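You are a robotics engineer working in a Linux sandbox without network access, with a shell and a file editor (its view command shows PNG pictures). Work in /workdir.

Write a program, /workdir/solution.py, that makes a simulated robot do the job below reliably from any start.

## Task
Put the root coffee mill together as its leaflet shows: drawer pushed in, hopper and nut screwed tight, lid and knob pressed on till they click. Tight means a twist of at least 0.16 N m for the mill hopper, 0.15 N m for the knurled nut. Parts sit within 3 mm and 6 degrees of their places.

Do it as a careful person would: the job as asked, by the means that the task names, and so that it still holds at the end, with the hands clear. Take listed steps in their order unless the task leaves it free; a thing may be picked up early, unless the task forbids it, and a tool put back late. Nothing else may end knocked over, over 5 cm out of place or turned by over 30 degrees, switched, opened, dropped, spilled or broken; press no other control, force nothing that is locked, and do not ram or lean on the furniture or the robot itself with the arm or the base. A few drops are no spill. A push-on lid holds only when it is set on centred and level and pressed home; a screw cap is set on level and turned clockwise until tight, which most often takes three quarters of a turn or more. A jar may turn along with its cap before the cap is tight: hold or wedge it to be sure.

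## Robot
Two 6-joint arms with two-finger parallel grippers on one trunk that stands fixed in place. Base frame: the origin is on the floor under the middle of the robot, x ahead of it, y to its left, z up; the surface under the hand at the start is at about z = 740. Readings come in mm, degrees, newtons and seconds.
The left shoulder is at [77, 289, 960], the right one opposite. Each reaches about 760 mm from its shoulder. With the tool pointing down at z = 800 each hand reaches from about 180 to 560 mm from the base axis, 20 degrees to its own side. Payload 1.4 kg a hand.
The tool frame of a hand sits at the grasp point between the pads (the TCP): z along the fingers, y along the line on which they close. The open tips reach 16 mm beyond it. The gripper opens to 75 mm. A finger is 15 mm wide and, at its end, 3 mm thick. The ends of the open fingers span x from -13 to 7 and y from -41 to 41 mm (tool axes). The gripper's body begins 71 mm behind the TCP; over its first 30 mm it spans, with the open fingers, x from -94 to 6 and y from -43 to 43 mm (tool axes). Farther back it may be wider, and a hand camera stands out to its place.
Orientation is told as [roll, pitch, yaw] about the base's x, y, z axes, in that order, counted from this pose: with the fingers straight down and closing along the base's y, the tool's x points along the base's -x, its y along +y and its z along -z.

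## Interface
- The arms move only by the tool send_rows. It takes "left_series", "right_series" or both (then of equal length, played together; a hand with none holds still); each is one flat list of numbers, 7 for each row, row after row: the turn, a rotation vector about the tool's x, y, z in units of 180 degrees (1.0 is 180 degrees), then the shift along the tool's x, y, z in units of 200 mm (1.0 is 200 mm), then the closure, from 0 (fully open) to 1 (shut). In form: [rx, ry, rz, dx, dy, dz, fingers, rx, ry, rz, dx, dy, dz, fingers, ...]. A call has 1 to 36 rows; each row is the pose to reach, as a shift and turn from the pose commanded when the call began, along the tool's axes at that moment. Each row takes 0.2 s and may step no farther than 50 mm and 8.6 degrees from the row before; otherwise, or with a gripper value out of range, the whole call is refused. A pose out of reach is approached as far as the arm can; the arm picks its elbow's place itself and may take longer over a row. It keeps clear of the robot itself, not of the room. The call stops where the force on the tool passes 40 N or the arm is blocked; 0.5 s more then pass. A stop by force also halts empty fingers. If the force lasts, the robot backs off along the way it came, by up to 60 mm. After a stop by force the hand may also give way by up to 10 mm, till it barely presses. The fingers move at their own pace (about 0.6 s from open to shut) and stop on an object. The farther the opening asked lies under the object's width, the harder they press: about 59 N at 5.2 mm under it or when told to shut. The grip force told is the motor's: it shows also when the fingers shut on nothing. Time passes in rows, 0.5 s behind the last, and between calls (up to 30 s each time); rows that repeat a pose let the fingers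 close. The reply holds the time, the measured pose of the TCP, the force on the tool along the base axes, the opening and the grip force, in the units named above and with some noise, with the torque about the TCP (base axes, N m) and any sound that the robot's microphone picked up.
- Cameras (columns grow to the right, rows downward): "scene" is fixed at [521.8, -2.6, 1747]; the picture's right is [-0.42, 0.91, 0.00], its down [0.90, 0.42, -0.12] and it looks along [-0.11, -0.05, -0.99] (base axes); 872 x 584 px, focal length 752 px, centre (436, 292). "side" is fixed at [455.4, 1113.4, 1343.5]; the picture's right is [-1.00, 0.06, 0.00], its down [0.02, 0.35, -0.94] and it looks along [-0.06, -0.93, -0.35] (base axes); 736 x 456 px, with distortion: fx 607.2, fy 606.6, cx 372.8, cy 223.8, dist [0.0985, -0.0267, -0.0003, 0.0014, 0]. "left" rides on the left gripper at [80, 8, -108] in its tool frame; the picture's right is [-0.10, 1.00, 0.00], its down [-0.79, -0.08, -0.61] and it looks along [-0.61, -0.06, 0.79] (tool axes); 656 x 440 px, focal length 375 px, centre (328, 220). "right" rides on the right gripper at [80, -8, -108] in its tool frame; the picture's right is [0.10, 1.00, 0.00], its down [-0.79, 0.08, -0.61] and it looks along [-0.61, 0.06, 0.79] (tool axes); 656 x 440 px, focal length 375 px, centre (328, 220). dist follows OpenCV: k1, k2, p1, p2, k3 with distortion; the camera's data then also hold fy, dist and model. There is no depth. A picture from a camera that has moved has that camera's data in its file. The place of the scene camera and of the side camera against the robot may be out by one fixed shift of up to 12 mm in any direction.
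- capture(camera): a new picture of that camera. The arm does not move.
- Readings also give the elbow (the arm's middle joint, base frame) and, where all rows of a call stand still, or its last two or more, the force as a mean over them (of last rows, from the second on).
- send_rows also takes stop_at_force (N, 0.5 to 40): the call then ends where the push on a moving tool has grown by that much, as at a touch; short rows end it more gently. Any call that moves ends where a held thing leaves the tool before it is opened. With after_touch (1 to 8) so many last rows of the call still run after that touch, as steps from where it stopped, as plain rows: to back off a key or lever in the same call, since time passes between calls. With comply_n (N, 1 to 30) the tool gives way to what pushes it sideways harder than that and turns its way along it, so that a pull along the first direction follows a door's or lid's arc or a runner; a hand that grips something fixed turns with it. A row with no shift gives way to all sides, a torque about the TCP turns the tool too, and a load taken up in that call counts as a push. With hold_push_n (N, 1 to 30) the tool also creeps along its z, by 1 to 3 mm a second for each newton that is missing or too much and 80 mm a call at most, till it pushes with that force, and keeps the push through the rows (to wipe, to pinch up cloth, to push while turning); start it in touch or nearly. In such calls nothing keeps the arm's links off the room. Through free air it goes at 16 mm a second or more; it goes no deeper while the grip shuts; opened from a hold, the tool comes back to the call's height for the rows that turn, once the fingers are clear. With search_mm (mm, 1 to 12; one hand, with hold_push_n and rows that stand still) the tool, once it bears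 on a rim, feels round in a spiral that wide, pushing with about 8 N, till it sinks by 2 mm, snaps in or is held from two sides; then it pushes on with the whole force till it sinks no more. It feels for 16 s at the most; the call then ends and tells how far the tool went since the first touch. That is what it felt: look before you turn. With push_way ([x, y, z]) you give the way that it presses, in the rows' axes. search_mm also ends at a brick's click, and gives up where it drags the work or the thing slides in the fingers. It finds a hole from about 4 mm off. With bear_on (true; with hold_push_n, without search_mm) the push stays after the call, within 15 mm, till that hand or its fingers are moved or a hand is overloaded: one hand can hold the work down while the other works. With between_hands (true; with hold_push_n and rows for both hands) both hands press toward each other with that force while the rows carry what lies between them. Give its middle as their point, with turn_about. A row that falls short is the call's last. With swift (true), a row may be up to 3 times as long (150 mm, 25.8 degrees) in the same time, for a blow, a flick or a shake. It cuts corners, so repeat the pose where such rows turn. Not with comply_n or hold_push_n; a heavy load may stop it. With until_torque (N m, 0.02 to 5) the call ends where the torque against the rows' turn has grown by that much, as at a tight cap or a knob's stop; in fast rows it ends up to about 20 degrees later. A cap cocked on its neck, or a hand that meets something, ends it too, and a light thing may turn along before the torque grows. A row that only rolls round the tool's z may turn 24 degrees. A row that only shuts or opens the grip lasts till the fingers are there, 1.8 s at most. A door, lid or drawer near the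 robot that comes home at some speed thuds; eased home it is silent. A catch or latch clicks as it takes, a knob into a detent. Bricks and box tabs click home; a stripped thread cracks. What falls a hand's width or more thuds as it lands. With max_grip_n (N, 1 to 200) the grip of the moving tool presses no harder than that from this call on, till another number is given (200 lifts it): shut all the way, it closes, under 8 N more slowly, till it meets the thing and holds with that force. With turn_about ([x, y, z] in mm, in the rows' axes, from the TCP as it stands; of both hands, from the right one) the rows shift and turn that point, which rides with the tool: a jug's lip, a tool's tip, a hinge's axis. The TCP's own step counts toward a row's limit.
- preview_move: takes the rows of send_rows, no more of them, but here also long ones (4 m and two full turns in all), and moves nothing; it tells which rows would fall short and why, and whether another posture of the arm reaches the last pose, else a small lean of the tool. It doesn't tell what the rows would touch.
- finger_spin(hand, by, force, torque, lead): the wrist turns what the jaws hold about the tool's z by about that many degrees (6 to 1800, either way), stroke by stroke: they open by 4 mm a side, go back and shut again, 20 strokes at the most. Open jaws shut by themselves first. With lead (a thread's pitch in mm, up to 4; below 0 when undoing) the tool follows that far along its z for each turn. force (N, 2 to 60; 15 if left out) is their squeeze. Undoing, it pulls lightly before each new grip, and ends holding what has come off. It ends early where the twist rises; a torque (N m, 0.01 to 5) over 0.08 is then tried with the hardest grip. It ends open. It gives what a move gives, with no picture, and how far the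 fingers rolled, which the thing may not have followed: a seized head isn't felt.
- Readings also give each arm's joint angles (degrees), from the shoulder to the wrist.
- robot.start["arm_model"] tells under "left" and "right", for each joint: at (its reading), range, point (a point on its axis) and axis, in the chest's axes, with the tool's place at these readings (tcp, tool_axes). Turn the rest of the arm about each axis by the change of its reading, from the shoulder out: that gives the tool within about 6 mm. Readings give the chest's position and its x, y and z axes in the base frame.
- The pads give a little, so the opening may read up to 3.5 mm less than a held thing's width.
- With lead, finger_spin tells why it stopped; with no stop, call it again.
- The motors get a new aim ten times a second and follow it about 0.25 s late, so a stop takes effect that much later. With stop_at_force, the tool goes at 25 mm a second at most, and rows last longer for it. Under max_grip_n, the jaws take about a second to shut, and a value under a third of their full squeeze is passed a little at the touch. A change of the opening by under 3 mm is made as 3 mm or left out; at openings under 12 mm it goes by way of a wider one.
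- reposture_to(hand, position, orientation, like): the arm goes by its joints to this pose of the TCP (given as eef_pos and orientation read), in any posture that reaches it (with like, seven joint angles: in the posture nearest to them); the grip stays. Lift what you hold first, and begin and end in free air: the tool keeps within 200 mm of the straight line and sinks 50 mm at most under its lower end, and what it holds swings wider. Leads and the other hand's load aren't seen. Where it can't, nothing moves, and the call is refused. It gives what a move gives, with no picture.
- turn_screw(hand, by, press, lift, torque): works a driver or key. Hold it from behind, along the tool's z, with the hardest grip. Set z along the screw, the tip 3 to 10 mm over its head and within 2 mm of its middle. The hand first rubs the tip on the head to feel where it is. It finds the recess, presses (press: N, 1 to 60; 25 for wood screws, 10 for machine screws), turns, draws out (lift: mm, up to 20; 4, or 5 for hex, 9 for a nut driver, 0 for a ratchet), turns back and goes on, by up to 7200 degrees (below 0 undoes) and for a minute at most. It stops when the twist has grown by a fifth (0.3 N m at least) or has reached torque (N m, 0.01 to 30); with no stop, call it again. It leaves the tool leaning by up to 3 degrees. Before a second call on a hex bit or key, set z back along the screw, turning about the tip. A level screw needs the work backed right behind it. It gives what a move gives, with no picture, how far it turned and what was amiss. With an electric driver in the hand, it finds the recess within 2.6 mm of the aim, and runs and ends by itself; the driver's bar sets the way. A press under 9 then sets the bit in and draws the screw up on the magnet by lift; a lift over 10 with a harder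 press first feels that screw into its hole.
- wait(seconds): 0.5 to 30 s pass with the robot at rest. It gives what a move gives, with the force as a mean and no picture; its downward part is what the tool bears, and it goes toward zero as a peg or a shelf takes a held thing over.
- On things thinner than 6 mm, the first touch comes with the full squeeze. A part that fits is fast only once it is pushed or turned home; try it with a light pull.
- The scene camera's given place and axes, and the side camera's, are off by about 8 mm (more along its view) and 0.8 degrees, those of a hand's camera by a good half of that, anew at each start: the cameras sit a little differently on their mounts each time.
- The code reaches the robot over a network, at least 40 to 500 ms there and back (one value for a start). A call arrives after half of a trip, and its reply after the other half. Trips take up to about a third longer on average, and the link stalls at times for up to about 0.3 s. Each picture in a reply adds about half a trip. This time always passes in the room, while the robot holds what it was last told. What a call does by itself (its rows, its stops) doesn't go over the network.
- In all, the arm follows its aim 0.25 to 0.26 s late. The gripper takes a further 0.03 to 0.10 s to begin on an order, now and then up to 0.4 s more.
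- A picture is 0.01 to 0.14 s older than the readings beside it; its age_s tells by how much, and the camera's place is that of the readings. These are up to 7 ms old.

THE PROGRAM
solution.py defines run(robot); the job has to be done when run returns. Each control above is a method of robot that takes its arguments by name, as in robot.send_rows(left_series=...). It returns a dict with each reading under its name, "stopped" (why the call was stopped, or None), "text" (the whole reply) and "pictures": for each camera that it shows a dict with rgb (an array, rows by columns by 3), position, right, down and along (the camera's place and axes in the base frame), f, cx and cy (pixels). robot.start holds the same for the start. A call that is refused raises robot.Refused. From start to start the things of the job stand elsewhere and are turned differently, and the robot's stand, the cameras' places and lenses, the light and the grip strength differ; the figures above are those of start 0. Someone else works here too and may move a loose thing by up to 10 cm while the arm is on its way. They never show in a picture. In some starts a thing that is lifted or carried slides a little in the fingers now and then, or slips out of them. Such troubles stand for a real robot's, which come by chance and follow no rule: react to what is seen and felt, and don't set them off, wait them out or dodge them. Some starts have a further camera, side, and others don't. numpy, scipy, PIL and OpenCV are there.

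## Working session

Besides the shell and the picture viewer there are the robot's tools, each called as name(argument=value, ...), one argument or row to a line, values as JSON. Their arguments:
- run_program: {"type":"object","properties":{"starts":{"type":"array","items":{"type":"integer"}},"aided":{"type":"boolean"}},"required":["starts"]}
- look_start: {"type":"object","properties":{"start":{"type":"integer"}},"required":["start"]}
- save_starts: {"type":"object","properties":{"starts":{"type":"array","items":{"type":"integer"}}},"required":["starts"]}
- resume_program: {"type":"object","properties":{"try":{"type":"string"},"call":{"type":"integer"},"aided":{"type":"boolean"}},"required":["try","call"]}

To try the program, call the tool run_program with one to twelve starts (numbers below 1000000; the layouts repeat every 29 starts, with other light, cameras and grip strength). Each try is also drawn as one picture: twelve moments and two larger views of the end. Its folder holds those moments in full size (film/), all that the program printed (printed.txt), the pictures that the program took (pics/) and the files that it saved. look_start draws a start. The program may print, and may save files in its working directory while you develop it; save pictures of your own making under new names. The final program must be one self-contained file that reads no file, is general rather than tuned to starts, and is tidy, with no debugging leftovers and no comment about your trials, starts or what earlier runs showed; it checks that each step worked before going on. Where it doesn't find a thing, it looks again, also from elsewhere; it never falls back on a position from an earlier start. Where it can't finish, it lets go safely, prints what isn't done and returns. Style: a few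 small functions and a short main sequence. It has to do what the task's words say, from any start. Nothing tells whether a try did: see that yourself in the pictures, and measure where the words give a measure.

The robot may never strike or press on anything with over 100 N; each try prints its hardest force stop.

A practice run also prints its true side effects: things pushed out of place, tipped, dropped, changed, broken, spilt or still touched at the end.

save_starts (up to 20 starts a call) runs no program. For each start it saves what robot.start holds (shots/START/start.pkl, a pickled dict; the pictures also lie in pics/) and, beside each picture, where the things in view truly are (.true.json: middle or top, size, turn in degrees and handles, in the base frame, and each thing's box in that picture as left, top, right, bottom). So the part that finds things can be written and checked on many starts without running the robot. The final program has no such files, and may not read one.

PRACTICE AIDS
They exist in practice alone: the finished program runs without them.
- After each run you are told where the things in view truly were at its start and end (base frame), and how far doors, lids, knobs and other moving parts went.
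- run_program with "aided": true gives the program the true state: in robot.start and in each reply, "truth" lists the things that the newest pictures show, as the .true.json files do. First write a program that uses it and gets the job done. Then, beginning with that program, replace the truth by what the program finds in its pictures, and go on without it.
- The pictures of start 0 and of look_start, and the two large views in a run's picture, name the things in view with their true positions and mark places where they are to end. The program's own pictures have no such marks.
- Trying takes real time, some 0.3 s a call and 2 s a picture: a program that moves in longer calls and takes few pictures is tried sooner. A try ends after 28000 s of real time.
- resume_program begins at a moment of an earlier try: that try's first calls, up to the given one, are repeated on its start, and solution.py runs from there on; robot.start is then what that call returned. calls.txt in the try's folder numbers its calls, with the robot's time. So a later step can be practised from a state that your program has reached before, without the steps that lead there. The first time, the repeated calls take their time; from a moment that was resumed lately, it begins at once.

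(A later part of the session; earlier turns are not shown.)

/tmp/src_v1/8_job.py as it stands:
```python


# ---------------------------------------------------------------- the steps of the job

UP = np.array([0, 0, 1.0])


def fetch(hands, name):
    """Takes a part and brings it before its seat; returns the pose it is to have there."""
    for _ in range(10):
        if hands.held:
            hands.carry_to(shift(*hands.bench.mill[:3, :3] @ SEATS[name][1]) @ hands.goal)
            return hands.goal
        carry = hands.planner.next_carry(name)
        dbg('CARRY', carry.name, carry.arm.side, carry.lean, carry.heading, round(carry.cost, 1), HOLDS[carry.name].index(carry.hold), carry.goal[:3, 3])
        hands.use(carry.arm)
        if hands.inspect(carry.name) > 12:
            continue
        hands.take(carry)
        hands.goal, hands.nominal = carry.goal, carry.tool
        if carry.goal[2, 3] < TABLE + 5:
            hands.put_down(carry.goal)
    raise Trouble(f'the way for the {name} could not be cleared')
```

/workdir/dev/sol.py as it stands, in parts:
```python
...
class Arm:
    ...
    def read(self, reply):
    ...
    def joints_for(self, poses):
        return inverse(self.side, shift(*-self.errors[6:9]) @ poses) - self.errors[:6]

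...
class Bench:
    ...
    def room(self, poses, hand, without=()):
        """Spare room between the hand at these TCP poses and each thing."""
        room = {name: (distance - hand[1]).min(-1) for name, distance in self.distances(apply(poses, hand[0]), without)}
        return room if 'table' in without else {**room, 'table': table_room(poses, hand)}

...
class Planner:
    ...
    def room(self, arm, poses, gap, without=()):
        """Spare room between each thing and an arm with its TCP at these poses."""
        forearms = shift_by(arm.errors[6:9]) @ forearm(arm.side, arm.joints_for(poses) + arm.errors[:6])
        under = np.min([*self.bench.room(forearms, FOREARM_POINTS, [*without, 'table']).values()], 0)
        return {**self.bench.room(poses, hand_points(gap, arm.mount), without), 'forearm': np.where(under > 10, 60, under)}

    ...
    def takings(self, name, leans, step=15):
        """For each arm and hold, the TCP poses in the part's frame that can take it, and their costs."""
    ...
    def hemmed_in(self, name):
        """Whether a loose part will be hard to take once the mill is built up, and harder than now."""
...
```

```bash
cd /workdir; cat src/8_job.py
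```

```text
# ---------------------------------------------------------------- the steps of the job

# Heights over the table at which a part can catch on its way down, and last the one at which it rests.
LEDGES = {'spindle': (80, 64.2), 'burr': (88, 82), 'hopper': (86.5,), 'lid': (167.7, 163, 154.9, 148.8, 126.5),
          'spacer': (167.7, 159.6, 153.5, 142.7), 'crank': (167.7, 159.6, 152.8), 'nut': (167,), 'knob': (178.5, 164.5)}
# Where to try next when it has caught: along and across the line of sight, and turned.
SEEKING = [(0, 0, 0), (0, 0, 0), (1, 0, 5), (-1, 0, -5), (0, 1, 0), (0, -1, 0), (2, 0, 10), (-2, 0, -10),
           (1, 1, 5), (-1, -1, -5), (1, -1, 0), (-1, 1, 0)]
SPINDLE_TOP = [Round('steel', (80, 89.3), (6, 6), 't')] + SHAPES['spindle'][3:]
SNUG, TIGHT = 0.2, 0.26    # N m beyond the wrist's own friction
SQUEEZE = {'hopper': 20, 'nut': 200}


def at_height(pose, height):
    return shift(z=TABLE + height - pose[2, 3]) @ pose


def fetch(hands, name):
    """Takes a part and brings it before its seat, having set aside what is in the way."""
    for _ in range(12):
        hands.clear_doubts(name)
        carry = hands.planner.next_carry(name)
        hands.use(carry.arm)
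        if hands.inspect(carry.name) and hands.take(carry):
            if carry.fits:
                return hands.carry_to(shift_by(hands.planner.seats(name)[1]) @ carry.goal)
            hands.put_down(carry.goal)
    raise Trouble(f'the way for the {name} could not be cleared')


def sink(hands, aim, ledges):
    """Lowers the held part past ledge after ledge, leaning on it where it catches. Gives its height in the end."""
    for ledge in ledges:
        passed = ledge + 4 if ledge == ledges[-1] else ledge - 2.5
        height = (hands.arm.pose @ hands.in_hand)[2, 3] - TABLE
        if height > passed or ledge == ledges[-1]:
            hands.arm.move(at_height(aim, ledge - 5), hands.in_hand, speed=2.5, free=False)
            height = hands.locate()[2, 3]
        if height > passed:
            hands.arm.lean(-6 * UP, hands.in_hand)
            height = hands.locate()[2, 3]
        if height > passed:
            break
    return height


def lower(hands, name):
    """Lets the held part down onto its seat; where it catches, lifts it and tries a little aside."""
    arm, ledges, beyond = hands.arm, np.array(LEDGES[name]), 0.0

    def goal():
        return upright(*hands.bench.home(name)[:3, 3], yaw_of(hands.carry.goal))

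    if name == 'knob':
        hands.see_fitted('crank')
    height = hands.locate()[2, 3]
    for level in (OVER_SPINDLE - 3, ledges[0] + 12):
        if height > level + 2 and level > ledges[0] + 10:
            hands.line_up(at_height(goal(), level), (2.5, 5, 2))
    for along, across, turn in SEEKING:
        ledges = ledges[min((ledges > height + 2.5).sum(), len(ledges) - 1):]
        outside = ledges[0] == LEDGES[name][0]
        sight = goal()[:3, 3] - (arm.pose @ arm.mount)[:3, 3]
        step, turn = (1.7, 0) if outside else (0.9, turn * (name == 'crank'))
        aside = apply(spin('z', bearing(sight)), [(step * along - beyond, step * across, 0)])[0]
        aim = shift_by(aside) @ goal() @ spin('z', turn)
        hands.line_up(at_height(aim, ledges[0] + 7), (0.9, 4, 1.2))
        height = sink(hands, aim, ledges)
        if height < min(ledges[-1] + 4, ledges[-2:].mean() if len(ledges) > 1 else np.inf):
            return
        if abs(height - LEDGES[name][0]) < 2.5:
            beyond = np.clip(0.7 * (height - ledges[0]) * norm(sight[:2]) / max(-sight[2], 50), -1.5, 1.5)
        arm.move(at_height(aim, ARRIVAL[name] if name == 'knob' else height + 7), hands.in_hand, speed=4)
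        if name == 'knob':
            hands.see_fitted('crank')
            height = ARRIVAL[name]
    raise Trouble(f'the {name} does not go on')


def leave(hands, name):
    """Lets a part go on the mill and lifts the hand off it."""
    if hands.held:
        pose = hands.bench.fitted[name] = hands.release()
        if name != 'drawer':
            pose[:2, 3] = hands.bench.home(name)[:2, 3]
    hands.arm.lift(35)


def check(hands, name):
    """Looks whether a part is home, from up to three places. A click counts unless the pictures gainsay it."""
    bench, home, seen = hands.bench, hands.bench.home(name), False
    target = home[:3, 3] + corners_of(SHAPES[name])[:, 2].max() * UP + (name == 'drawer') * 33 * home[:3, 0]
    for side in (None, 0, 40):
        if hands.see_fitted(name, None if side is None else hands.look_at(target, 160, [name], side)):
            seen, pose = True, bench.fitted[name]
            miss = abs(pose[2, 3] - home[2, 3]) - 1.5 if name in hands.clicked else norm(pose[:3, 3] - home[:3, 3])
            if miss < (2 if side is None else 2.5) and tilt_of(pose) < (12 if name == 'crank' else 5):
                if name != 'crank':
                    bench.fitted[name] = upright(*home[:3, 3], yaw_of(home if name == 'drawer' else pose))
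                return
    if not seen and name in hands.clicked:
        return
    if not seen and hands.seek(name):
        del bench.fitted[name]
    hands.clicked.discard(name)
    raise Trouble(f'the {name} is not home')


def reach(hands, name, tool, hold):
    """Brings the open hand around a part on the mill; tool is the TCP pose from its base, in the room's axes."""
    arm, fitted = hands.arm, hands.bench.fitted
    arm.set_gap(hold.opening)
    hands.travel(shift_by(fitted[name][:3, 3] + 25 * UP) @ tool)
    hands.see_fitted(name)
    arm.move(shift_by(fitted[name][:3, 3]) @ tool)
    hands.see_fitted(name)
    arm.settle(shift_by(fitted[name][:3, 3]) @ tool, (2, 2.5, 2))


def bring(hands, name):
    """Has a part in hand on its seat: fetches it, or takes hold again where an earlier go left it."""
    bench = hands.bench
    if name in bench.fitted:
        carry = hands.planner.regrip(name)
        hands.use(carry.arm)
        reach(hands, name, spin('z', yaw_of(carry.goal)) @ carry.tool, carry.hold)
        hands.hold(carry, upright(*bench.fitted[name][:3, 3], yaw_of(carry.goal)))
        del bench.fitted[name]
    else:
        fetch(hands, name)
    lower(hands, name)


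def set_on(hands, name):
    bring(hands, name)
    leave(hands, name)
    check(hands, name)


def read_square(hands, name):
    """Finds how the spindle's square is turned, from three sides."""
    pose, scores = hands.bench.fitted[name], 0
    hands.use(hands.planner.nearest_arm(pose[:3, 3]))
    options = pose @ yaws(90, 5)
    for side in (-45, 0, 45):
        view = hands.look_at(pose[:3, 3] + 93 * UP, 130, [name], side)
        fits = [fit(view, SPINDLE_TOP, option, spread(0.7, 0.7, 0.7, 0.05, 0.05, 1)) for option in options]
        scores += np.array([(found.support - 0.2) * found.count for found in fits])
    hands.bench.fitted[name] = options[np.argmax(2 * scores + np.roll(scores, 1) + np.roll(scores, -1))]


def set_crank(hands, name):
    if name not in hands.bench.fitted:
        read_square(hands, 'spindle')
    set_on(hands, name)


def press(hands, name):
    """Presses the held part down and eases off, harder each time; gives up where it yields without a click."""
    arm, clicks = hands.arm, hands.arm.clicks
    arm.relax()
    rest, place, newton, eased = arm.command, arm.pose @ hands.in_hand, arm.preload(-UP, hands.in_hand), 0
    for force in (4, 8, 14, 20, 25, 30, 35, 40, 45):
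        forces, eased = np.interp(range(1, 29), (0, 17, 19, 28), (eased, force, force, min(force, 8))), min(force, 8)
        if arm.play(rest + np.outer(forces, newton)):
            return
        if arm.clicks > clicks or norm(difference(arm.pose @ hands.in_hand, place)[:3]) > 11:
            break
    arm.play(np.linspace(arm.command, rest, 5)[1:])


def press_on(hands, name):
    """Sets a part on and presses it till it clicks."""
    if name not in hands.clicked:
        clicks = hands.arm.clicks
        bring(hands, name)
        if hands.arm.clicks == clicks:
            press(hands, name)
        if hands.arm.clicks == clicks:
            raise Trouble(f'the {name} does not click')
        hands.clicked.add(name)
        leave(hands, name)
    if name == 'knob':
        hands.see_crank()
    check(hands, name)


def enter(hands, goal):
    """Brings the drawer's back end into the mill; where it strikes the front, aims a little to the other side."""
    mill, aside = hands.bench.mill, np.zeros(3)
    goal = inv(mill) @ goal
    for _ in range(10):
        hands.line_up(mill @ shift_by(aside + (52, 0, 0)) @ goal, (1.2, 1.5, 0.8))
        hands.arm.move(mill @ shift_by(aside + (36, 0, 0)) @ goal, hands.in_hand, speed=3, free=False)
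        miss = (hands.locate() - goal)[:3, 3]
        if miss[0] < 41:
            return
        aside -= np.clip(miss / 2, -1.2, 1.2) * (0, 1, 1)
    raise Trouble('the drawer does not go in')


def slide_in(hands, name):
    """Slides the drawer in as far as the grip allows, then pushes it home with the fingertips."""
    bench, home, out = hands.bench, hands.bench.home(name), hands.bench.mill[:3, 0]
    if name not in bench.fitted:
        fetch(hands, name)
        enter(hands, hands.carry.goal)
        hands.arm.move(shift(z=-1.5) @ hands.carry.goal, hands.in_hand, speed=5, free=False)
        hands.locate()
        leave(hands, name)
    arm, tool = hands.planner.drawer_push()
    hands.use(arm)
    arm.set_gap(30)
    hands.travel(shift_by(((bench.fitted[name] - home)[:3, 3] @ out + 14) * out) @ tool)
    hands.see_mill(arm.look(), unsure=[name])
    arm.move(shift_by(-2 * out) @ tool, speed=4, free=False)
    rest = arm.command
    arm.play(np.linspace(rest, rest + arm.preload(-7 * out, FINGERTIP), 7)[1:])
    arm.play(np.linspace(arm.command, rest, 5)[1:])
    arm.move(shift_by(25 * out) @ tool)
    bench.fitted[name] = home
    hands.travel(hands.planner.viewpoint(arm, apply(bench.mill, [(52, 0, 35)])[0], 170, [name]))
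    check(hands, name)


def turning(hands, angle, step):
    """Commands that turn the hand about the spindle, bearing lightly down."""
    arm = hands.arm
    turns = hands.bench.about_axis(np.linspace(0, angle, int(abs(angle) / step) + 2)[1:])
    path = arm.joints_for(turns @ arm.pose)
    return path + sag(path) + arm.preload(-4 * UP)


def twist(hands, angle):
    """Turns what the fingers hold; tells whether its resistance ended the stroke."""
    aims = turning(hands, angle, 5)
    return bool(hands.arm.play([*aims, aims[-1] - hands.arm.preload(-4 * UP)], until_torque=SNUG))


def pull_tight(hands, angle, friction):
    """Turns on in small steps; tells whether the twist got high enough, three times in a row or once by far."""
    arm, twists, tight = hands.arm, [0, 0], False
    for aim in turning(hands, angle, 3):
        stopped = arm.play([aim])
        twists.append(arm.twist - friction)
        tight = max(np.mean(twists[-3:]), twists[-1] - 0.08) > TIGHT
        if stopped or tight:
            break
    arm.relax()
    return tight


def tighten(hands, name, stroke):
    """Screws a cap down stroke by stroke, and pulls it tight once it resists."""
    arm, hold, bench, home = stroke.arm, HOLDS[name][0], hands.bench, hands.bench.home(name)
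    snug, frictions = False, [0.12]
    hands.use(arm)
    reach(hands, name, spin('z', yaw_of(home)) @ stroke.tool, hold)
    for _ in range(int(3600 / stroke.angle)):
        hands.grip(name, hold, SQUEEZE[name])
        above = bench.fitted[name][2, 3] - home[2, 3]
        tight = snug and pull_tight(hands, -stroke.angle, np.median(frictions))
        snug = not snug and twist(hands, -stroke.angle) and above < 2.5
        if above > 2.5 and not arm.cut_short:
            frictions.append(arm.twist)
        arm.set_gap(hold.opening)
        if tight and above < 1.8:
            return leave(hands, name)
        if bench.guard:
            bench.guard.settle(stroke.stop, (5, 4, 4))
        grip = shift(z=max(above - 1.5, -0.5)) @ home @ stroke.tool
        arm.move(grip, speed=30)
        if not hands.see_fitted(name):
            raise Trouble(f'the {name} is not seen')
        arm.settle(grip, (2.5, 2.3, 3))
    raise Trouble(f'the {name} does not screw down')


def start_thread(hands, name):
    """Sets a cap on and gives it its first part of a turn."""
    if name not in hands.bench.fitted:
        bring(hands, name)
        twist(hands, -FIRST_STROKE)
        leave(hands, name)


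def screw_hopper(hands, name):
    start_thread(hands, name)
    tighten(hands, name, hands.planner.stroke(name))
    check(hands, name)


def screw_nut(hands, name):
    """The spindle turns along with the nut, so the other hand stops the crank meanwhile."""
    start_thread(hands, name)
    hands.see_crank()
    stroke = hands.planner.crank_stop()
    guard, stop = stroke.arm.other, stroke.stop
    hands.use(guard)
    guard.set_gap(0)
    hands.travel(shift(z=30) @ stop)
    hands.see_mill(guard.look(), unsure=[name])
    guard.move(stop)
    hands.see_mill(guard.look(), unsure=[name])
    guard.settle(stop, (3, 3, 3))
    hands.bench.guard = guard
    tighten(hands, name, stroke)
    check(hands, name)
    hands.withdraw()


def turn_crank(hands, direction):
    """Turns the crank by the tight nut to a direction, counted from the leaflet's."""
    hold = HOLDS['nut'][0]
    for _ in range(10):
        angle = wrap(direction - hands.see_crank())
        if abs(angle) < 3:
            return
        stroke = hands.planner.stroke('nut')
        angle = np.clip(angle, -stroke.angle, stroke.angle)
        hands.use(stroke.arm)
        reach(hands, 'nut', spin('z', yaw_of(hands.bench.mill) - (stroke.angle + angle) / 2) @ stroke.tool, hold)
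        hands.grip('nut', hold, SQUEEZE['nut'])
        twist(hands, angle)
        hands.arm.set_gap(hold.opening)
        leave(hands, 'nut')
    raise Trouble('the crank does not turn to its place')


def press_knob(hands, name):
    if name not in hands.bench.fitted:
        hands.clear_doubts(name)
        turn_crank(hands, hands.planner.handy_crank_direction())
    press_on(hands, name)


def aim_crank(hands, name):
    turn_crank(hands, 0)


STEPS = [(slide_in, 'drawer'), (set_on, 'spindle'), (set_on, 'burr'), (screw_hopper, 'hopper'), (press_on, 'lid'),
         (set_on, 'spacer'), (set_crank, 'crank'), (screw_nut, 'nut'), (press_knob, 'knob'), (aim_crank, 'crank')]


def attempt(hands, step, name):
    """Does a step; after a trouble it recovers and tries again. Tells whether the step is done."""
    troubles = Counter()
    while sum(troubles.values()) < 14 and max(troubles.values(), default=0) < 5:
        try:
            if troubles:
                hands.recover()
            step(hands, name)
            return True
        except (Trouble, hands.robot.Refused) as trouble:
            print(f'Trouble with the {name}: {trouble}')
            troubles[str(trouble)] += 1
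            hands.arm.mishaps.append(hands.arm.pose)
    return False


def let_go(hands, _):
    if hands.held:
        hands.recover()
    hands.withdraw()


def run(robot):
    try:
        hands = Hands(robot)
    except Trouble as trouble:
        print('Nothing is done:', trouble)
        return
    left = list(STEPS)
    while left and attempt(hands, *left[0]):
        del left[0]
    attempt(hands, let_go, 'hands')
    print('Not done: ' + ', '.join(dict.fromkeys(name for _, name in left)) if left else 'The mill is put together.')
```

```bash
cd /workdir; cat dev/log.py; cat dev/show.sh dev/sum.sh; sed -n 1,60p dev/ov.py; cat dev/ck.py
```

```text
import pickle as _pk, time as _time, os as _os, sys as _sys
np.set_printoptions(precision=1, suppress=True, linewidth=170)
_CAP = [3800]; _DBG = open('dbg.txt', 'w'); _ROBOT = []; _H = []
def dbg(*a):
    print(f'[{_ROBOT[0].n}]', *a, file=_DBG, flush=True)
class _Log:
    def __init__(s, robot):
        s._r = robot; s.start = robot.start; s.Refused = robot.Refused; s.n = 0; s.t = 0; s.wall = {}; s.t0 = _time.time()
        s._f = open('log.pkl', 'wb'); s._put('start', {}, robot.start); _ROBOT.append(s)
    def _put(s, name, kw, out):
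        o = dict(out); s.last = out
        o['pictures'] = {c: {k: (v if k != 'rgb' else cv2.imencode('.jpg', np.ascontiguousarray(v[..., ::-1]), [cv2.IMWRITE_JPEG_QUALITY, 96, cv2.IMWRITE_JPEG_SAMPLING_FACTOR, cv2.IMWRITE_JPEG_SAMPLING_FACTOR_444])[1].tobytes()) for k, v in p.items()} for c, p in out.get('pictures', {}).items()}
        _pk.dump((name, kw, o), s._f); s._f.flush()
    def __getattr__(s, name):
        fn = getattr(s._r, name)
        def call(**kw):
            t0 = _time.time(); out = fn(**kw); s.wall[name] = s.wall.get(name, 0) + _time.time() - t0; s.n += 1; s._put(name, kw, out); s.t = out.get('t', s.t)
            if s.t > _CAP[0]: raise RuntimeError('time cap')
            extra = {k: str(v)[:110] for k, v in out.items() if k not in ('text', 't', 'pictures', 'truth') and not k.startswith(('left', 'right', 'chest', 'stopped in')) and v is not None}
            extra.pop('stops so far', 0)
            if name != 'capture' and 'out of reach' in out['text']: extra['reach'] = out['text'][out['text'].index('out of reach'):][40:170]
            if name != 'capture' and extra: dbg('EVENT', extra)
            return out
        return call
_QUIET = []; _fit = fit; _FITS = open('fits.pkl', 'wb')
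def fit(view, shape, guess, doubt, others=()):
    f = _fit(view, shape, guess, doubt, others)
    if _QUIET: _QUIET.append((view, shape, guess, doubt, others, f)); return f
    return _note(view, shape, guess, doubt, others, f)
def _note(view, shape, guess, doubt, others, f):
    name = next((n for n, s in SHAPES.items() if s is shape), 'fingers' if isinstance(shape, np.ndarray) else 'mill' if shape[0] is BODY[0] else 'other')
    px = [view.pixels(apply(p, e[:, :3])) if len(e) else np.zeros((0, 2)) for p in (guess, f.pose) for e in [edges_in_view(view, shape, p, others)]]
    _pk.dump(dict(n=_ROBOT[0].n, name=name, px=px, support=f.support, count=f.count, view=view.pose, guess=guess, pose=f.pose, doubt=doubt, certainty=f.certainty, others=[([(type(s).__name__, vars(s)) for s in sh if not isinstance(s, Placed)], p) for sh, p in others], placed=[(next(n for n in SHAPES if SHAPES[n] is s.shape), s.pose) for s in shape if isinstance(s, Placed)]), _FITS); _FITS.flush()
    if not _QUIET: dbg(f'  fit {name} s={f.support:.2f} n={f.count} d={difference(f.pose, guess)}')
    return f
_held = Hands.see_held
def _sh(self, view):
    _QUIET.append(0); before = self.gripped
    try: return _held(self, view)
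    finally:
        Q = _QUIET[1:]; _QUIET.clear()
        slid = max(Q[1:] or Q, key=lambda q: q[-1].support)
        _note(*(Q[0] if self.gripped is before else slid))
        if self.gripped is not before or slid[-1].support > Q[0][-1].support + 0.03: dbg('  SLID' if self.gripped is not before else '  (wide)', f'{Q[0][-1].support:.2f} {slid[-1].support:.2f}', difference(slid[-1].pose, Q[0][2]))
Hands.see_held = _sh
def _short(p): return 'None' if p is None else f'{p[:3,3]} {to_vector(inv(spin("z",yaw_of(p)))@p)[3:5]} yaw {yaw_of(p):.1f}'
def _wrap(owner, name, before=None, after=None):
    fn = owner[name] if isinstance(owner, dict) else getattr(owner, name)
    def traced(*a, **k):
        if before: before(*a, **k)
        r = fn(*a, **k)
        if after: after(r, *a, **k)
        return r
    traced.__name__ = name
    owner.__setitem__(name, traced) if isinstance(owner, dict) else setattr(owner, name, traced)
def _say(n): return lambda *a, **k: dbg(f't={_ROBOT[0].t:.0f}', n, *[x for x in a if isinstance(x, (str, int, float))])
for _n in ('take', 'put_down', 'survey', 'recover'): _wrap(Hands, _n, _say(_n))
for _n in ('lower', 'leave', 'check', 'reach'): _wrap(globals(), _n, _say(_n))
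_lag = lambda a: a.command - a.rest
_wrap(Hands, 'locate', after=lambda p, h: dbg('   AT', _short(p), 'gap', h.arm.gap, 'lag', _lag(h.arm)))
_wrap(Hands, 'see_fitted', after=lambda p, h, name, *a, **k: dbg('   SEEN', name, _short(inv(h.bench.mill) @ h.bench.fitted[name] if p else None)))
_wrap(Hands, 'examine', after=lambda r, h, name, g: dbg('   EXAM', name, r, centre(name, g), '->', centre(name, h.bench.loose[name]), 'tilt', round(tilt_of(h.bench.loose[name]))))
_wrap(Hands, 'inspect', after=lambda r, h, name: r or dbg('   INSPECT', name, r))
_wrap(Hands, 'survey', after=lambda r, h: dbg('   DOUBTFUL', h.bench.doubtful))
_wrap(Arm, 'lean', lambda *a: dbg('   LEAN'))
_wrap(globals(), 'read_square', after=lambda r, h, n: dbg('   SQUARE', wrap(yaw_of(inv(h.bench.mill) @ h.bench.fitted[n]), 90)))
_wrap(globals(), 'turn_crank', lambda h, d: dbg('turn_crank', d))
_wrap(Hands, 'see_crank', after=lambda r, h: dbg('   CRANK', round(r, 1)))
_wrap(Planner, 'next_carry', after=lambda c, *a: dbg('CARRY', c.name, c.arm.side, 'pitch', *(round(np.degrees(np.arctan2(-(p @ c.tool)[2, 0], -(p @ c.tool)[2, 2]))) for p in (a[0].bench.loose[c.name], c.goal)), 'cost', round(c.cost, 1), 'tip', round(c.hold.tip), *(('sweep', c.hold.aside) if c.hold.aside else ()), 'SEAT' if c.fits else ('aside', c.goal[:2, 3], round(tilt_of(c.goal)))))
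_wrap(globals(), 'tighten', lambda h, n, s: dbg(f't={_ROBOT[0].t:.0f} tighten', s.arm.side, round(tilt_of(s.tool @ DOWN)), s.angle, round(s.cost, 1)))
def _tw(r, h, *a):
    a, g = h.arm, h.bench.guard
    dbg('   TWIST', r, 'T', 100 * np.array(a.reply[a.side + '_ft_torque']), 'F', a.reply[a.side + '_contact_force'], 'lag', _lag(a), 'gap', a.gap, *(('guard', _lag(g)) if g else ()))
_wrap(globals(), 'twist', after=_tw)
_follow = Arm.follow
def _f(self, path, *a, **k):
    q0 = self.q; _follow(self, path, *a, **k)
    dbg('  follow', self.side[0], int(abs(path[-1] - q0).max()), 'miss', spin('z', -self.q[0])[:3, :3] @ difference(self.pose, self.pose_at(path[-1]))[:3], '' if k.get('free', a[1] if len(a) > 1 else True) else 'contact')
Arm.follow = _f
def _pl(r, arm, *a, **k):
    if _sys._getframe(2).f_code.co_name == 'press': dbg('   PRESS', _short(inv(_H[0].bench.mill) @ arm.pose @ _H[0].in_hand), 'F', arm.reply[arm.side + '_contact_force'])
    if _sys._getframe(2).f_code.co_name == 'pull_tight': dbg('   PULL', arm.twist, 'yaw', round(yaw_of(arm.pose), 1))
_wrap(Arm, 'play', after=_pl)
Trouble.__init__ = lambda s, *a: (Exception.__init__(s, *a), dbg('TROUBLE', *a))[0]
_wrap(globals(), 'attempt', lambda h, step, name: (_H.append(h), save(h, f'{([s[0].__name__ + s[1] for s in STEPS] + [step.__name__ + name]).index(step.__name__ + name)}'), dbg(f't={_ROBOT[0].t:.0f} STEP', step.__name__, name)))
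_run = run
def run(robot):
    try: return _run(_Log(robot))
    finally: dbg(f't={_ROBOT[0].t:.0f} END cpu', round(_time.process_time()), 'wall', round(_time.time() - _ROBOT[0].t0))
def save(h, tag):
    b = dict(vars(h.bench)); ov = b.pop('overview'); b['guard'] = None; c = h.carry
    d = dict(arms=[{k: v for k, v in vars(a).items() if k not in ('robot', 'reply', 'other')} for a in h.arms], bench=b, ov=(ov.rgb.astype(np.uint8), ov.focal, ov.centre, ov.pose),
             hands={k: v for k, v in vars(h).items() if k not in ('robot', 'arms', 'arm', 'bench', 'planner', 'carry')}, arm=h.arms.index(h.arm), n=_ROBOT[0].n,
             carry=c and dict(vars(c), arm=h.arms.index(c.arm), hold=vars(c.hold)))
    _pk.dump(d, open(f'ck_{tag}.pkl', 'wb'))
def load(robot, folder, tag):
    d = _pk.load(open(f'/workdir/runs/{folder}/ck_{tag}.pkl', 'rb')); h = Hands.__new__(Hands); vars(h).update(d['hands']); h.robot = robot; h.arms = []
    for s in d['arms']:
        a = Arm.__new__(Arm); vars(a).update(s); a.robot = robot; a.reply = robot.start; h.arms.append(a); vars(a).setdefault('caution', np.zeros(6))
    h.arms[0].other, h.arms[1].other = h.arms[::-1]; d['bench'].setdefault('trunk', TRUNK_POSE); d['bench'].setdefault('touched', set())
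    h.bench = Bench.__new__(Bench); vars(h.bench).update(d['bench']); rgb, f, c, pose = d['ov']
    h.bench.overview = View(dict(rgb=rgb, f=f, cx=c[0] + .5, cy=c[1] + .5), pose); h.planner = Planner(h.bench, h.arms); h.arm = h.arms[d['arm']]
    c = d['carry']; h.carry = c and Carry(**dict(c, arm=h.arms[c['arm']], hold=Hold(**c['hold']))); _H.append(h)
    return h
#!/bin/bash
# show.sh RUN 'from regex' [lines] ['drop regex']
sed -n "/$2/,\$p" /workdir/runs/$1/dbg.txt | grep -v "${4:- fit \| follow }" | sed 's/ gap [0-9.]* lag.*//; s/  */ /g; s/\[ /[/g; s/; the commanded pose.*//' | cut -c1-130 | head -${3:-60}
#!/bin/bash
grep "STEP\|DROP\|EXAM\|TRUE\|CARRY\|FAIL\|FETCHED\|END\|INSPECT\|TROUBLE" /workdir/runs/$1/dbg.txt | sed -n "/STEP.* $2/,/STEP/p" | grep -v "FAIL\|TROUBLE dropped" | grep -v "${4:-XXX}" | python3 -c "
import sys,re
last=None
for l in sys.stdin:
    l=re.sub(r' +',' ',l.strip()).replace('[ ','[').split('; the comm')[0]
    if ' TRUE ' in l:
        m=re.search(r\"centre': \[(.*?)\].*?yaw': (.*?),.*?tilt': (\d+)\",l); v=m and ' '.join(m.groups()).replace('.0','').replace(',','')
        print(' T',v,end='') if v!=last else 0; last=v; continue
    l=re.sub(r'(\d)\.\d*',r'\1',l).replace('array','').replace(\"'aside',\",'')
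    if 'False' in l and 'EXAM' in l: l=l.split(' ->')[0]
    print('\n'+l,end='')
print()" | head -${3:-60}
"""ov.py RUN n1 n2 .. | all | name : overlays of the fits; -z zoom crops"""
import sys,pickle,glob,cv2,numpy as np; sys.path.insert(0,'/workdir/dev'); import rd
def fits(p):
    f=open(p+'/fits.pkl','rb'); F=[]
    while True:
        try: F.append(pickle.load(f))
        except EOFError: return F
if __name__=='__main__':
    a=sys.argv[1:]; opt={x[1]:x[2:] for x in a if x[0]=='-'}; a=[x for x in a if x[0]!='-']
    p=sorted(glob.glob(f'/workdir/runs/{a[0]}*'))[0]; L=rd.load(p,False); F=fits(p); ims=[]
    ns=[]
    for x in a[1:]:
        if x.isdigit(): ns.append(int(x))
        elif ':' in x: lo,hi=map(int,x.split(':')); ns+=[n for n in range(lo,min(hi+1,len(L))) if L[n][2]['pictures']]
        else: ns+=sorted({f['n'] for f in F if x in('all',f['name'])})
    z=float(opt.get('z') or 1)
    for n in ns:
        im=cv2.imdecode(np.frombuffer(list(L[n][2]['pictures'].values())[0]['rgb'],np.uint8),1); h,w=im.shape[:2]
        cx,cy=map(int,opt['c'].split(',')) if 'c' in opt else (w/2,h/2)
        W,H=(int(opt['w']),int(opt['w'])) if 'w' in opt else (656,440)
        M=np.array([[z,0,W/2-z*cx],[0,z,H/2-z*cy]]); im=cv2.warpAffine(im,M,(W,H),flags=cv2.INTER_CUBIC); k=0
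        for f in F:
            if f['n']==n and f['count'] and 'n' not in opt:
                for px,col in list(zip(f['px'],((255,128,0),(0,255,0) if f['name']=='mill' else (255,0,255))))[0 if 'g' in opt else 1:]:
                    for u in px*z+M[:,2]:
                        if 0<=u[0]<W-1 and 0<=u[1]<H-1: im[int(round(u[1])),int(round(u[0]))]=col
                k+=1; cv2.putText(im,f"{f['name']} {f['support']:.2f}",(3,14+14*k),0,0.45,(0,255,255),1)
        cv2.putText(im,str(n),(3,14),0,0.5,(255,255,255),1); ims.append(im)
    rd.sheet(ims,int(opt.get('k') or min(len(ims),3)),scale=float(opt.get('s') or 1),bgr=True)
"""ck.get(folder, tag) -> G, hands from a checkpoint with the current sol.py"""
import os,types,sys,glob
def get(folder,tag):
    os.makedirs('/tmp/fake',exist_ok=True); os.chdir('/tmp/fake')
    G={'__name__':'fake'}; exec(compile(open('/workdir/dev/sol.py').read(),'/workdir/dev/sol.py','exec'),G)
    H=dict(G); src=open('/workdir/dev/log.py').read(); H.update(_pk=__import__('pickle'),_H=[]); exec(src[src.index('def load('):],H)
    return G,H['load'](types.SimpleNamespace(start={}),folder,tag)
```

```bash
cd /workdir; ls runs/038_start7 | head -30; grep "STEP\|CARRY\|TROUBLE\|EXAM\|INSPECT" runs/038_start7/dbg.txt | cut -c1-220 | tail -40
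```

```text
calls.txt
ck_0.pkl
ck_1.pkl
ck_10.pkl
ck_2.pkl
ck_3.pkl
ck_4.pkl
ck_5.pkl
dbg.txt
film
film.png
fits.pkl
log.pkl
pics
printed.txt
solution.py
[17] t=66 STEP slide_in drawer
[17] CARRY drawer right pitch 30 30 cost 3.5 tip 10 SEAT
[60] t=192 STEP set_on spindle
[60] CARRY spindle right pitch 30 30 cost 1.9 tip 55 SEAT
[91] t=294 STEP set_on burr
[91] CARRY burr right pitch 38 38 cost 3.8 tip 7 SEAT
[134] t=401 STEP screw_hopper hopper
[134] CARRY hopper left pitch 53 53 cost 6.4 tip 22 SEAT
[285] t=788 STEP press_on lid
[285] CARRY lid right pitch 38 38 cost 2.6 tip 10 SEAT
[322] t=904 STEP set_on spacer
[322] CARRY spacer right pitch 53 53 cost 142.3 tip 2 ('aside', array([387.7,  25.3]), 0)
[336] TROUBLE the fingers missed the spacer
[348]    EXAM spacer True [669.6 -98.8 744.5] -> [ 668.1 -101.5  744.5] tilt 0
[348] TROUBLE there is no way to take the spacer
[353] TROUBLE there is no way to take the spacer
[357] TROUBLE there is no way to take the spacer
[361] TROUBLE there is no way to take the spacer
[365] TROUBLE there is no way to take the spacer
[365] t=1039 STEP let_go hands
```

```bash
cd /workdir; dev/show.sh 038_start7 'STEP set_on spacer' 60 'XXXX'; python3 dev/ov.py 038_start7 322:348 -k4 -s0.6
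```

```text
[322] t=904 STEP set_on spacer
[322] CARRY spacer right pitch 53 53 cost 142.3 tip 2 ('aside', array([387.7, 25.3]), 0)
[323] follow r 24 miss [0.5 0.3 -0.5] 
[324] fit mill s=0.57 n=735 d=[0.3 -0.6 -0.2 -0.1 -0.2 0.3]
[324] fit spacer s=0.60 n=146 d=[0.8 0.2 -0. 0. -0. 0. ]
[324] fit spacer s=0.59 n=146 d=[0.1 0.1 -0.1 0. 0. 0. ]
[324] t=914 take
[326] follow r 38 miss [3.6 1.7 10.6] 
[327] fit mill s=0.50 n=254 d=[6.7 -1.9 2.5 0.3 -0.9 -0.4]
[328] follow r 9 miss [-0.9 -0.7 1.6] 
[329] fit mill s=0.52 n=177 d=[-2.7 2. -2.3 -0. 0.5 0.2]
[329] fit spacer s=0.58 n=139 d=[0.1 1. -1.3 0.1 0.2 -0. ]
[330] follow r 3 miss [4.4 -0.8 17.1] 
[331] fit mill s=0.61 n=171 d=[-0. 1.7 1. 0. -0.1 0.1]
[331] fit spacer s=0.61 n=139 d=[0.2 1.1 -1. 0. 0.1 -0. ]
[332] follow r 1 miss [6.8 -2.4 12.4] 
[333] follow r 0 miss [7.2 -2.8 10.4] 
[334] follow r 1 miss [6.7 -2.5 9.2] 
[335] follow r 1 miss [5.5 -3.2 7.8] 
[336] TROUBLE the fingers missed the spacer
[336] t=951 recover
[338] follow r 6 miss [-13.6 -1.7 -39.8] 
[338] t=957 survey
[340] follow r 90 miss [5.9 6.8 11.5] 
[341] DOUBTFUL {'spacer'}
[341] t=968 survey
[342] DOUBTFUL {'spacer'}
[345] follow r 77 miss [1.8 1.5 4.5] 
[346] fit mill s=0.57 n=1024 d=[-3.7 -0.2 -0.1 0.1 0.3 0.2]
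[346] fit spacer s=0.64 n=145 d=[-0.2 0.4 -0.2 0.4 0.1 0. ]
[346] fit spacer s=0.23 n=148 d=[0.1 -0.7 0.1 4.1 0.9 -16. ]
[346] fit spacer s=0.24 n=148 d=[-2.3 -0.8 -0.6 4.3 1. -15.9]
[346] fit spacer s=0.27 n=148 d=[-0.4 1.4 0.3 -0. -4.7 17.7]
[346] fit spacer s=0.30 n=153 d=[-0.9 -7.2 -0.6 0.1 3. 28.2]
[346] fit spacer s=0.34 n=154 d=[-2.1 -4.7 -0.7 -2.1 0.4 -23.2]
[346] fit spacer s=0.34 n=155 d=[-5.6 -3.5 -0.3 -3.7 0.9 -21.9]
[346] fit spacer s=0.37 n=155 d=[-4.4 -3.6 -0.9 -1.9 3.9 21.8]
[346] fit spacer s=0.37 n=154 d=[-2.3 -6.3 -0.3 -2.1 4.3 21.3]
[346] fit spacer s=0.37 n=153 d=[-4.7 -5.4 -1.2 -0.8 0.7 -0.1]
[346] fit spacer s=0.36 n=153 d=[-4.7 -5.4 -1. -0.8 0.7 -0.1]
[346] fit spacer s=0.17 n=139 d=[1.9 0.7 -0.1 -2.7 -2.2 -12.5]
[346] fit spacer s=0.17 n=139 d=[0.3 -0.3 0.4 -2.7 -2.1 -12. ]
[346] fit spacer s=0.14 n=140 d=[-3.5 -5. 0. 4.3 8.9 3.9]
[346] fit spacer s=0.15 n=140 d=[-3.3 -4.4 -1.6 4.2 8.7 4.2]
[347] follow r 2 miss [-1.5 1.6 -3.7] 
[348] fit mill s=0.58 n=1055 d=[0. -0.4 -0.1 -0. -0.1 -0.1]
[348] fit spacer s=0.58 n=146 d=[0.6 0.7 0.2 0.1 -0.5 -0. ]
[348] fit spacer s=0.37 n=154 d=[-4.8 -6.3 -1.4 2.4 -2.1 0.9]
[348] fit spacer s=0.36 n=154 d=[-4.7 -6.5 -1.9 2.2 -1.9 1. ]
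[348] fit spacer s=0.37 n=153 d=[-4.3 -5.8 -1.2 1.9 -1.5 -0.1]
[348] fit spacer s=0.37 n=153 d=[-4.3 -5.8 -1.6 1.9 -1.5 -0.1]
[348] fit spacer s=0.35 n=154 d=[-4.6 -6.1 -2. 3.3 -2.5 -2.1]
[348] fit spacer s=0.37 n=154 d=[-4.6 -6.4 -1.4 2.7 -2. -1.4]
[348] fit spacer s=0.32 n=154 d=[-2.5 -6.6 -1.4 0.7 -1.1 2.4]
[348] fit spacer s=0.29 n=149 d=[-1.3 -5. -0.7 0.5 -2.2 2.3]
[348] fit spacer s=0.24 n=149 d=[-1. -0.6 -0.4 1.4 0.1 -2.5]
[348] EXAM spacer True [669.6 -98.8 744.5] -> [668.1 -101.5 744.5] tilt 0
[348] TROUBLE there is no way to take the spacer
[348] t=987 recover
[350] follow r 6 miss [1. -0.1 -1.7] 
```

View /tmp/a.png

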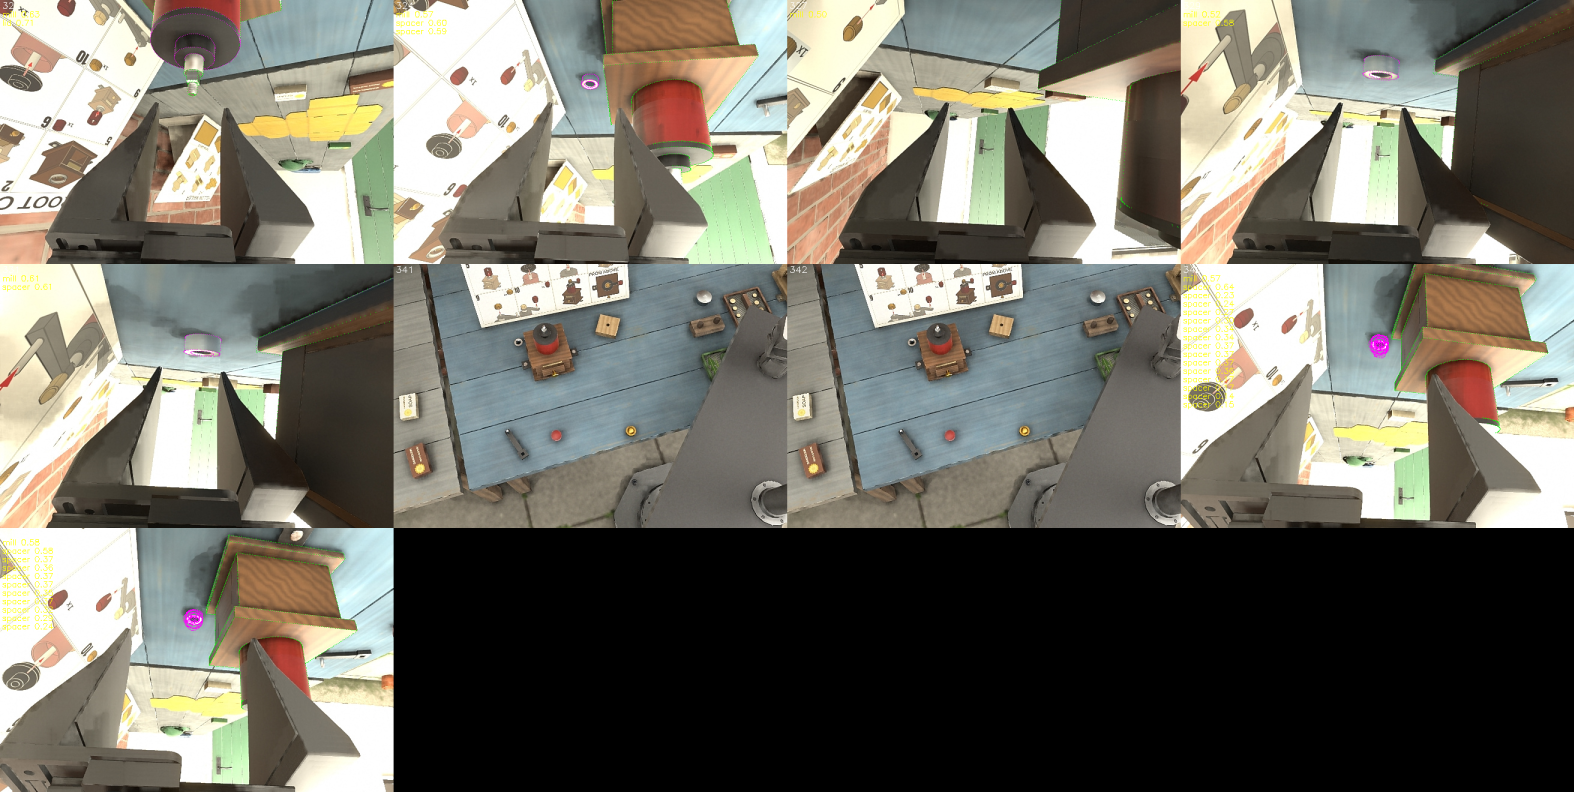

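```bash
cd /workdir; cat > /tmp/t.py <<'E'
import sys; sys.path.insert(0,'/workdir/dev'); import ck, numpy as np
np.set_printoptions(precision=1, suppress=True, linewidth=170)
for tag in '0','1','5':
    G,h=ck.get('038_start7',tag); b=h.bench; P=h.planner
    print(tag, {n:(np.linalg.inv(b.mill)@p)[:2,3].round() for n,p in b.loose.items()}, b.doubtful, b.mill[:3,3], G['yaw_of'](b.mill), (np.linalg.inv(b.mill)@b.leaflet)[:3,3])
    print([ (a.side,hold.aside,c[0].round(1)) for a,hold,t,c in P.takings('spacer',G['FINE_LEANS'],4)], P.hemmed_in('spacer'))
    for a,hold,t,c in P.takings('spacer',G['FINE_LEANS'],4):
        p=b.loose['spacer']@t[0]
        print(a.side,hold.aside,a.joints_for(p),{k:v.round(1) for k,v in P.room(a,p[None],hold.opening,['spacer']).items() if v<15})
E
OMP_NUM_THREADS=1 python3 /tmp/t.py; tail -5 runs/038_start7/printed.txt; python3 -c "
import json,glob
for f in glob.glob('/workdir/shots/7/pics/*scene*.true.json'): print(open(f).read()[:1500])"
```

```text
0 {'knob': array([220., -40.]), 'burr': array([100., -71.]), 'hopper': array([  28., -159.]), 'nut': array([259., 145.]), 'drawer': array([ 62., 136.]), 'lid': array([  9., 280.]), 'crank': array([ 238., -132.]), 'spindle': array([-47., 177.]), 'spacer': array([-80., -75.])} set() [ 571.7 -102.7  740. ] 135.0 [-120.   50.    0.]
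[('right', 0.0, np.float64(106.7))] False
right 0.0 [  8.7  81.8  33.6  26.9  36.7 -32.4] {'mill': array([-7.3]), 'leaflet': array([-10.3]), 'table': array([-5.9])}
1 {'knob': array([220., -40.]), 'burr': array([100., -71.]), 'hopper': array([  28., -159.]), 'nut': array([259., 145.]), 'lid': array([  9., 280.]), 'crank': array([ 238., -132.]), 'spindle': array([-47., 177.]), 'spacer': array([-80., -75.])} set() [ 571.7 -102.7  740. ] 135.0 [-120.   50.    0.]
[('right', 0.0, np.float64(106.3))] False
right 0.0 [  9.   81.8  33.7  26.8  35.9 -32. ] {'mill': array([-7.3]), 'leaflet': array([-10.3]), 'table': array([-5.9])}
5 {'knob': array([220., -40.]), 'nut': array([259., 145.]), 'crank': array([ 238., -132.]), 'spacer': array([-80., -75.])} set() [ 571.7 -102.7  740. ] 135.0 [-120.   50.    0.]
[('right', 0.0, np.float64(106.0)), ('right', -18, np.float64(156.6))] False
right 0.0 [  9.   81.6  34.1  26.7  36.1 -31.9] {'hopper': array([14.8]), 'mill': array([-7.3]), 'leaflet': array([-10.3]), 'table': array([-5.9])}
right -18 [  7.2  83.8  30.5  24.6  33.  -11.8] {'mill': array([-7.8]), 'leaflet': array([-12.9]), 'table': array([-5.1])}
Trouble with the spacer: there is no way to take the spacer
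Trouble with the spacer: there is no way to take the spacer
Trouble with the spacer: there is no way to take the spacer
Trouble with the spacer: there is no way to take the spacer
Not done: spacer, crank, nut, knob
{"time_s": 0.0, "things": [{"name": "mill drawer", "centre": [427.0, -162.0, 758.0], "size": [58.0, 98.0, 36.0], "yaw": -10.0, "tilt": 0, "foot_top_z": [740.0, 776.0], "box": [429, 207, 487, 272]}, {"name": "burr spindle", "centre": [474.0, -268.0, 794.0], "size": [25.0, 25.0, 103.0], "yaw": -166.0, "tilt": 0, "foot_top_z": [742.0, 845.0], "box": [457, 141, 472, 179]}, {"name": "ring burr", "centre": [543.0, 6.0, 748.0], "size": [38.0, 38.0, 16.0], "yaw": -86.0, "tilt": 0, "foot_top_z": [740.0, 756.0], "box": [328, 280, 354, 307]}, {"name": "spacer ring", "centre": [672.0, -116.0, 744.0], "size": [22.0, 22.0, 9.0], "yaw": -37.0, "tilt": 0, "foot_top_z": [740.0, 749.0], "box": [305, 190, 320, 205]}, {"name": "mill crank", "centre": [518.0, 131.0, 753.0], "size": [84.0, 20.0, 26.0], "yaw": -25.0, "tilt": 0, "foot_top_z": [740.0, 765.0], "box": [293, 347, 333, 399]}, {"name": "mill hopper", "centre": [654.0, 17.0, 765.0], "size": [58.0, 58.0, 50.0], "yaw": -94.0, "tilt": 0, "foot_top_z": [740.0, 790.0], "box": [251, 239, 296, 287]}, {"name": "hopper lid", "centre": [363.0, -300.0, 749.0], "size": [58.0, 58.0, 18.0], "yaw": -169.0, "tilt": 0, "foot_top_z": [740.0, 758.0], "box": [515, 173, 551, 206]}, {"name": "knurled nut", "centre": [284.0, -32.0, 748.0], "size": [25.0, 25.0, 17.0], "yaw": -166.0, "tilt": 0, "foot_top_z": [740.0, 757.0], "box": [495, 342, 512, 360]}, {"name": "crank knob", "centre": [439.0, 67.0, 754.0], "size": [25.0, 25.0, 29.0], "yaw": 171.0, "tilt": 0, "foo
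```

```bash
cd /workdir; grep "STEP\|CARRY\|TROUBLE\|EXAM\|INSPECT" runs/038_start13/dbg.txt | cut -c1-150 | head -24; dev/show.sh 038_start13 'STEP set_on spindle' 40 'XXXX'
```

```text
[17] t=69 STEP slide_in drawer
[26]    EXAM knob True [619.2 -53.7 755.3] -> [615.5 -62.4 754.6] tilt 0
[26] CARRY drawer left pitch 30 30 cost 2.2 tip 10 SEAT
[63] t=215 STEP set_on spindle
[63] CARRY spindle right pitch 23 23 cost 1.4 tip 55 SEAT
[71]    INSPECT spindle False
[78]    EXAM spindle False [ 392.4 -145.   791.8] -> [ 414.6 -148.2  751.4] tilt 91
[84]    EXAM spindle False [214.6  59.1 749.2] -> [214.6  59.1 749.2] tilt 95
[93]    EXAM spindle False [ 290.1 -205.3  791.8] -> [ 307.8 -183.4  761.1] tilt 111
[104]    EXAM spindle False [ 413.8 -130.8  759.4] -> [ 413.8 -130.8  759.4] tilt 78
[116]    EXAM spindle False [565.3 148.7 749.2] -> [576.9  56.6 752.1] tilt 90
[123]    EXAM spindle False [ 590.3 -389.2  759.4] -> [ 590.3 -389.2  759.4] tilt 78
[123] TROUBLE the spindle was not found
[134]    EXAM spindle False [ 392.7 -145.4  791.8] -> [ 408.7 -131.5  773.5] tilt 128
[140]    EXAM spindle False [214.6  59.1 749.2] -> [214.6  59.1 749.2] tilt 95
[150]    EXAM spindle False [ 404.8 -132.9  759.4] -> [ 417.1 -150.5  766.5] tilt 64
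[161]    EXAM spindle False [ 394.8 -127.3  791.8] -> [ 412.9 -136.7  751.5] tilt 91
[166]    EXAM spindle False [ 568.7 -118.6  759.4] -> [ 568.7 -118.6  759.4] tilt 78
[179]    EXAM spindle False [567.1 179.4 759.4] -> [581.7  69.9 757.6] tilt 81
[179] TROUBLE the spindle was not found
[191]    EXAM spindle False [ 392.7 -145.4  791.8] -> [ 411.5 -143.7  762.5] tilt 113
[197]    EXAM spindle False [214.6  59.1 749.2] -> [214.6  59.1 749.2] tilt 95
[207]    EXAM spindle False [ 401.5 -131.5  759.4] -> [ 419.1 -152.   749.4] tilt 95
[218]    EXAM spindle False [ 395.8 -126.6  791.8] -> [ 394.3 -137.5  791.7] tilt 10
[63] t=215 STEP set_on spindle
[63] CARRY spindle right pitch 23 23 cost 1.4 tip 55 SEAT
[65] follow l 113 miss [0.7 -1.1 2.8] 
[67] follow r 96 miss [0.1 -1.9 -1.6] 
[68] fit mill s=0.40 n=790 d=[1.1 0.3 -3.2 -0.4 -0.1 -0.5]
[68] t=239 survey
[70] follow r 95 miss [0.4 -1.1 -2.7] 
[71] DOUBTFUL set()
[71] INSPECT spindle False
[71] t=249 survey
[72] DOUBTFUL {'spindle'}
[75] follow r 93 miss [0.2 -0.6 -0.1] 
[76] fit mill s=0.45 n=520 d=[-1.3 -0.4 1.2 -0. -0. 0.3]
[76] fit spindle s=0.21 n=260 d=[13.9 -1.3 4.1 -0.1 -16.8 -0. ]
[76] fit spindle s=0.17 n=296 d=[2.4 2.7 -20.9 1. 22.9 4.7]
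[76] fit spindle s=0.16 n=143 d=[-0.1 -0.1 4.7 0.1 -5. -0.7]
[76] fit spindle s=0.11 n=263 d=[-20. -7.1 38.7 -0.7 30.4 3.5]
[76] fit spindle s=0.17 n=224 d=[5.8 -4.2 26.9 0.5 31.1 5.9]
[76] fit spindle s=0.13 n=169 d=[3.8 18.6 -6.3 0.7 6.6 19.3]
[76] fit spindle s=0.13 n=292 d=[1. -1.4 -4.4 0.9 4.9 -3.9]
[76] fit spindle s=0.14 n=154 d=[-0.1 -1.6 4.2 1.6 -4.1 -1.2]
[76] fit spindle s=0.16 n=293 d=[2.8 -9.9 -19.5 -9.3 20.5 -8.3]
[76] fit spindle s=0.15 n=244 d=[-6.3 1.3 8. 1.9 8. 4.3]
[76] fit spindle s=0.14 n=195 d=[0.9 -18.8 -0.1 -3.1 -1.7 16.3]
[76] fit spindle s=0.14 n=223 d=[0.5 -7.9 15.6 6.7 16.8 6.5]
[76] fit spindle s=0.16 n=305 d=[-0.6 -0.2 7.1 4.8 -6.7 -2.9]
[76] fit spindle s=0.12 n=221 d=[4.8 2.1 22.6 -9.3 24.4 -3.8]
[76] fit spindle s=0.21 n=236 d=[2.5 -0.2 -3.5 -2.1 2.8 -2.4]
[76] fit spindle s=0.14 n=235 d=[-1.3 0.8 2.1 -1.3 1.9 -1.3]
[76] fit spindle s=0.07 n=269 d=[-23.1 -10.8 41.4 18.5 28.4 19.1]
[76] fit spindle s=0.16 n=226 d=[-6.6 8.9 23.3 -17.2 18.9 -12. ]
[76] fit spindle s=0.12 n=303 d=[0.2 -1.1 1. -0.9 -0.6 -1.3]
[76] fit spindle s=0.15 n=231 d=[8.9 5.4 -10.4 5.8 8.8 14.2]
[76] fit spindle s=0.16 n=234 d=[-11.2 -12.1 3.6 4.2 2.6 17.6]
[76] fit spindle s=0.11 n=188 d=[-2.2 -1.3 -0.4 -0.3 -0.3 1.4]
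[76] fit spindle s=0.08 n=257 d=[7.7 -0. -0.9 0.1 -1.9 -7.8]
[76] fit spindle s=0.12 n=137 d=[-18.6 -7.6 2.5 -1.5 -3.7 -27.8]
[77] follow r 55 miss [0.3 0.5 2. ] 
[78] fit mill s=0.46 n=357 d=[-1. -0.4 2.2 0.1 0.1 -0.1]
[78] fit spindle s=0.12 n=293 d=[-6. 8.5 0. 0.1 -0.2 3.9]
```

```bash
cd /workdir; python3 dev/ov.py 038_start13 68 71 76 78 -k2 -n
```

```text
(no output)
```

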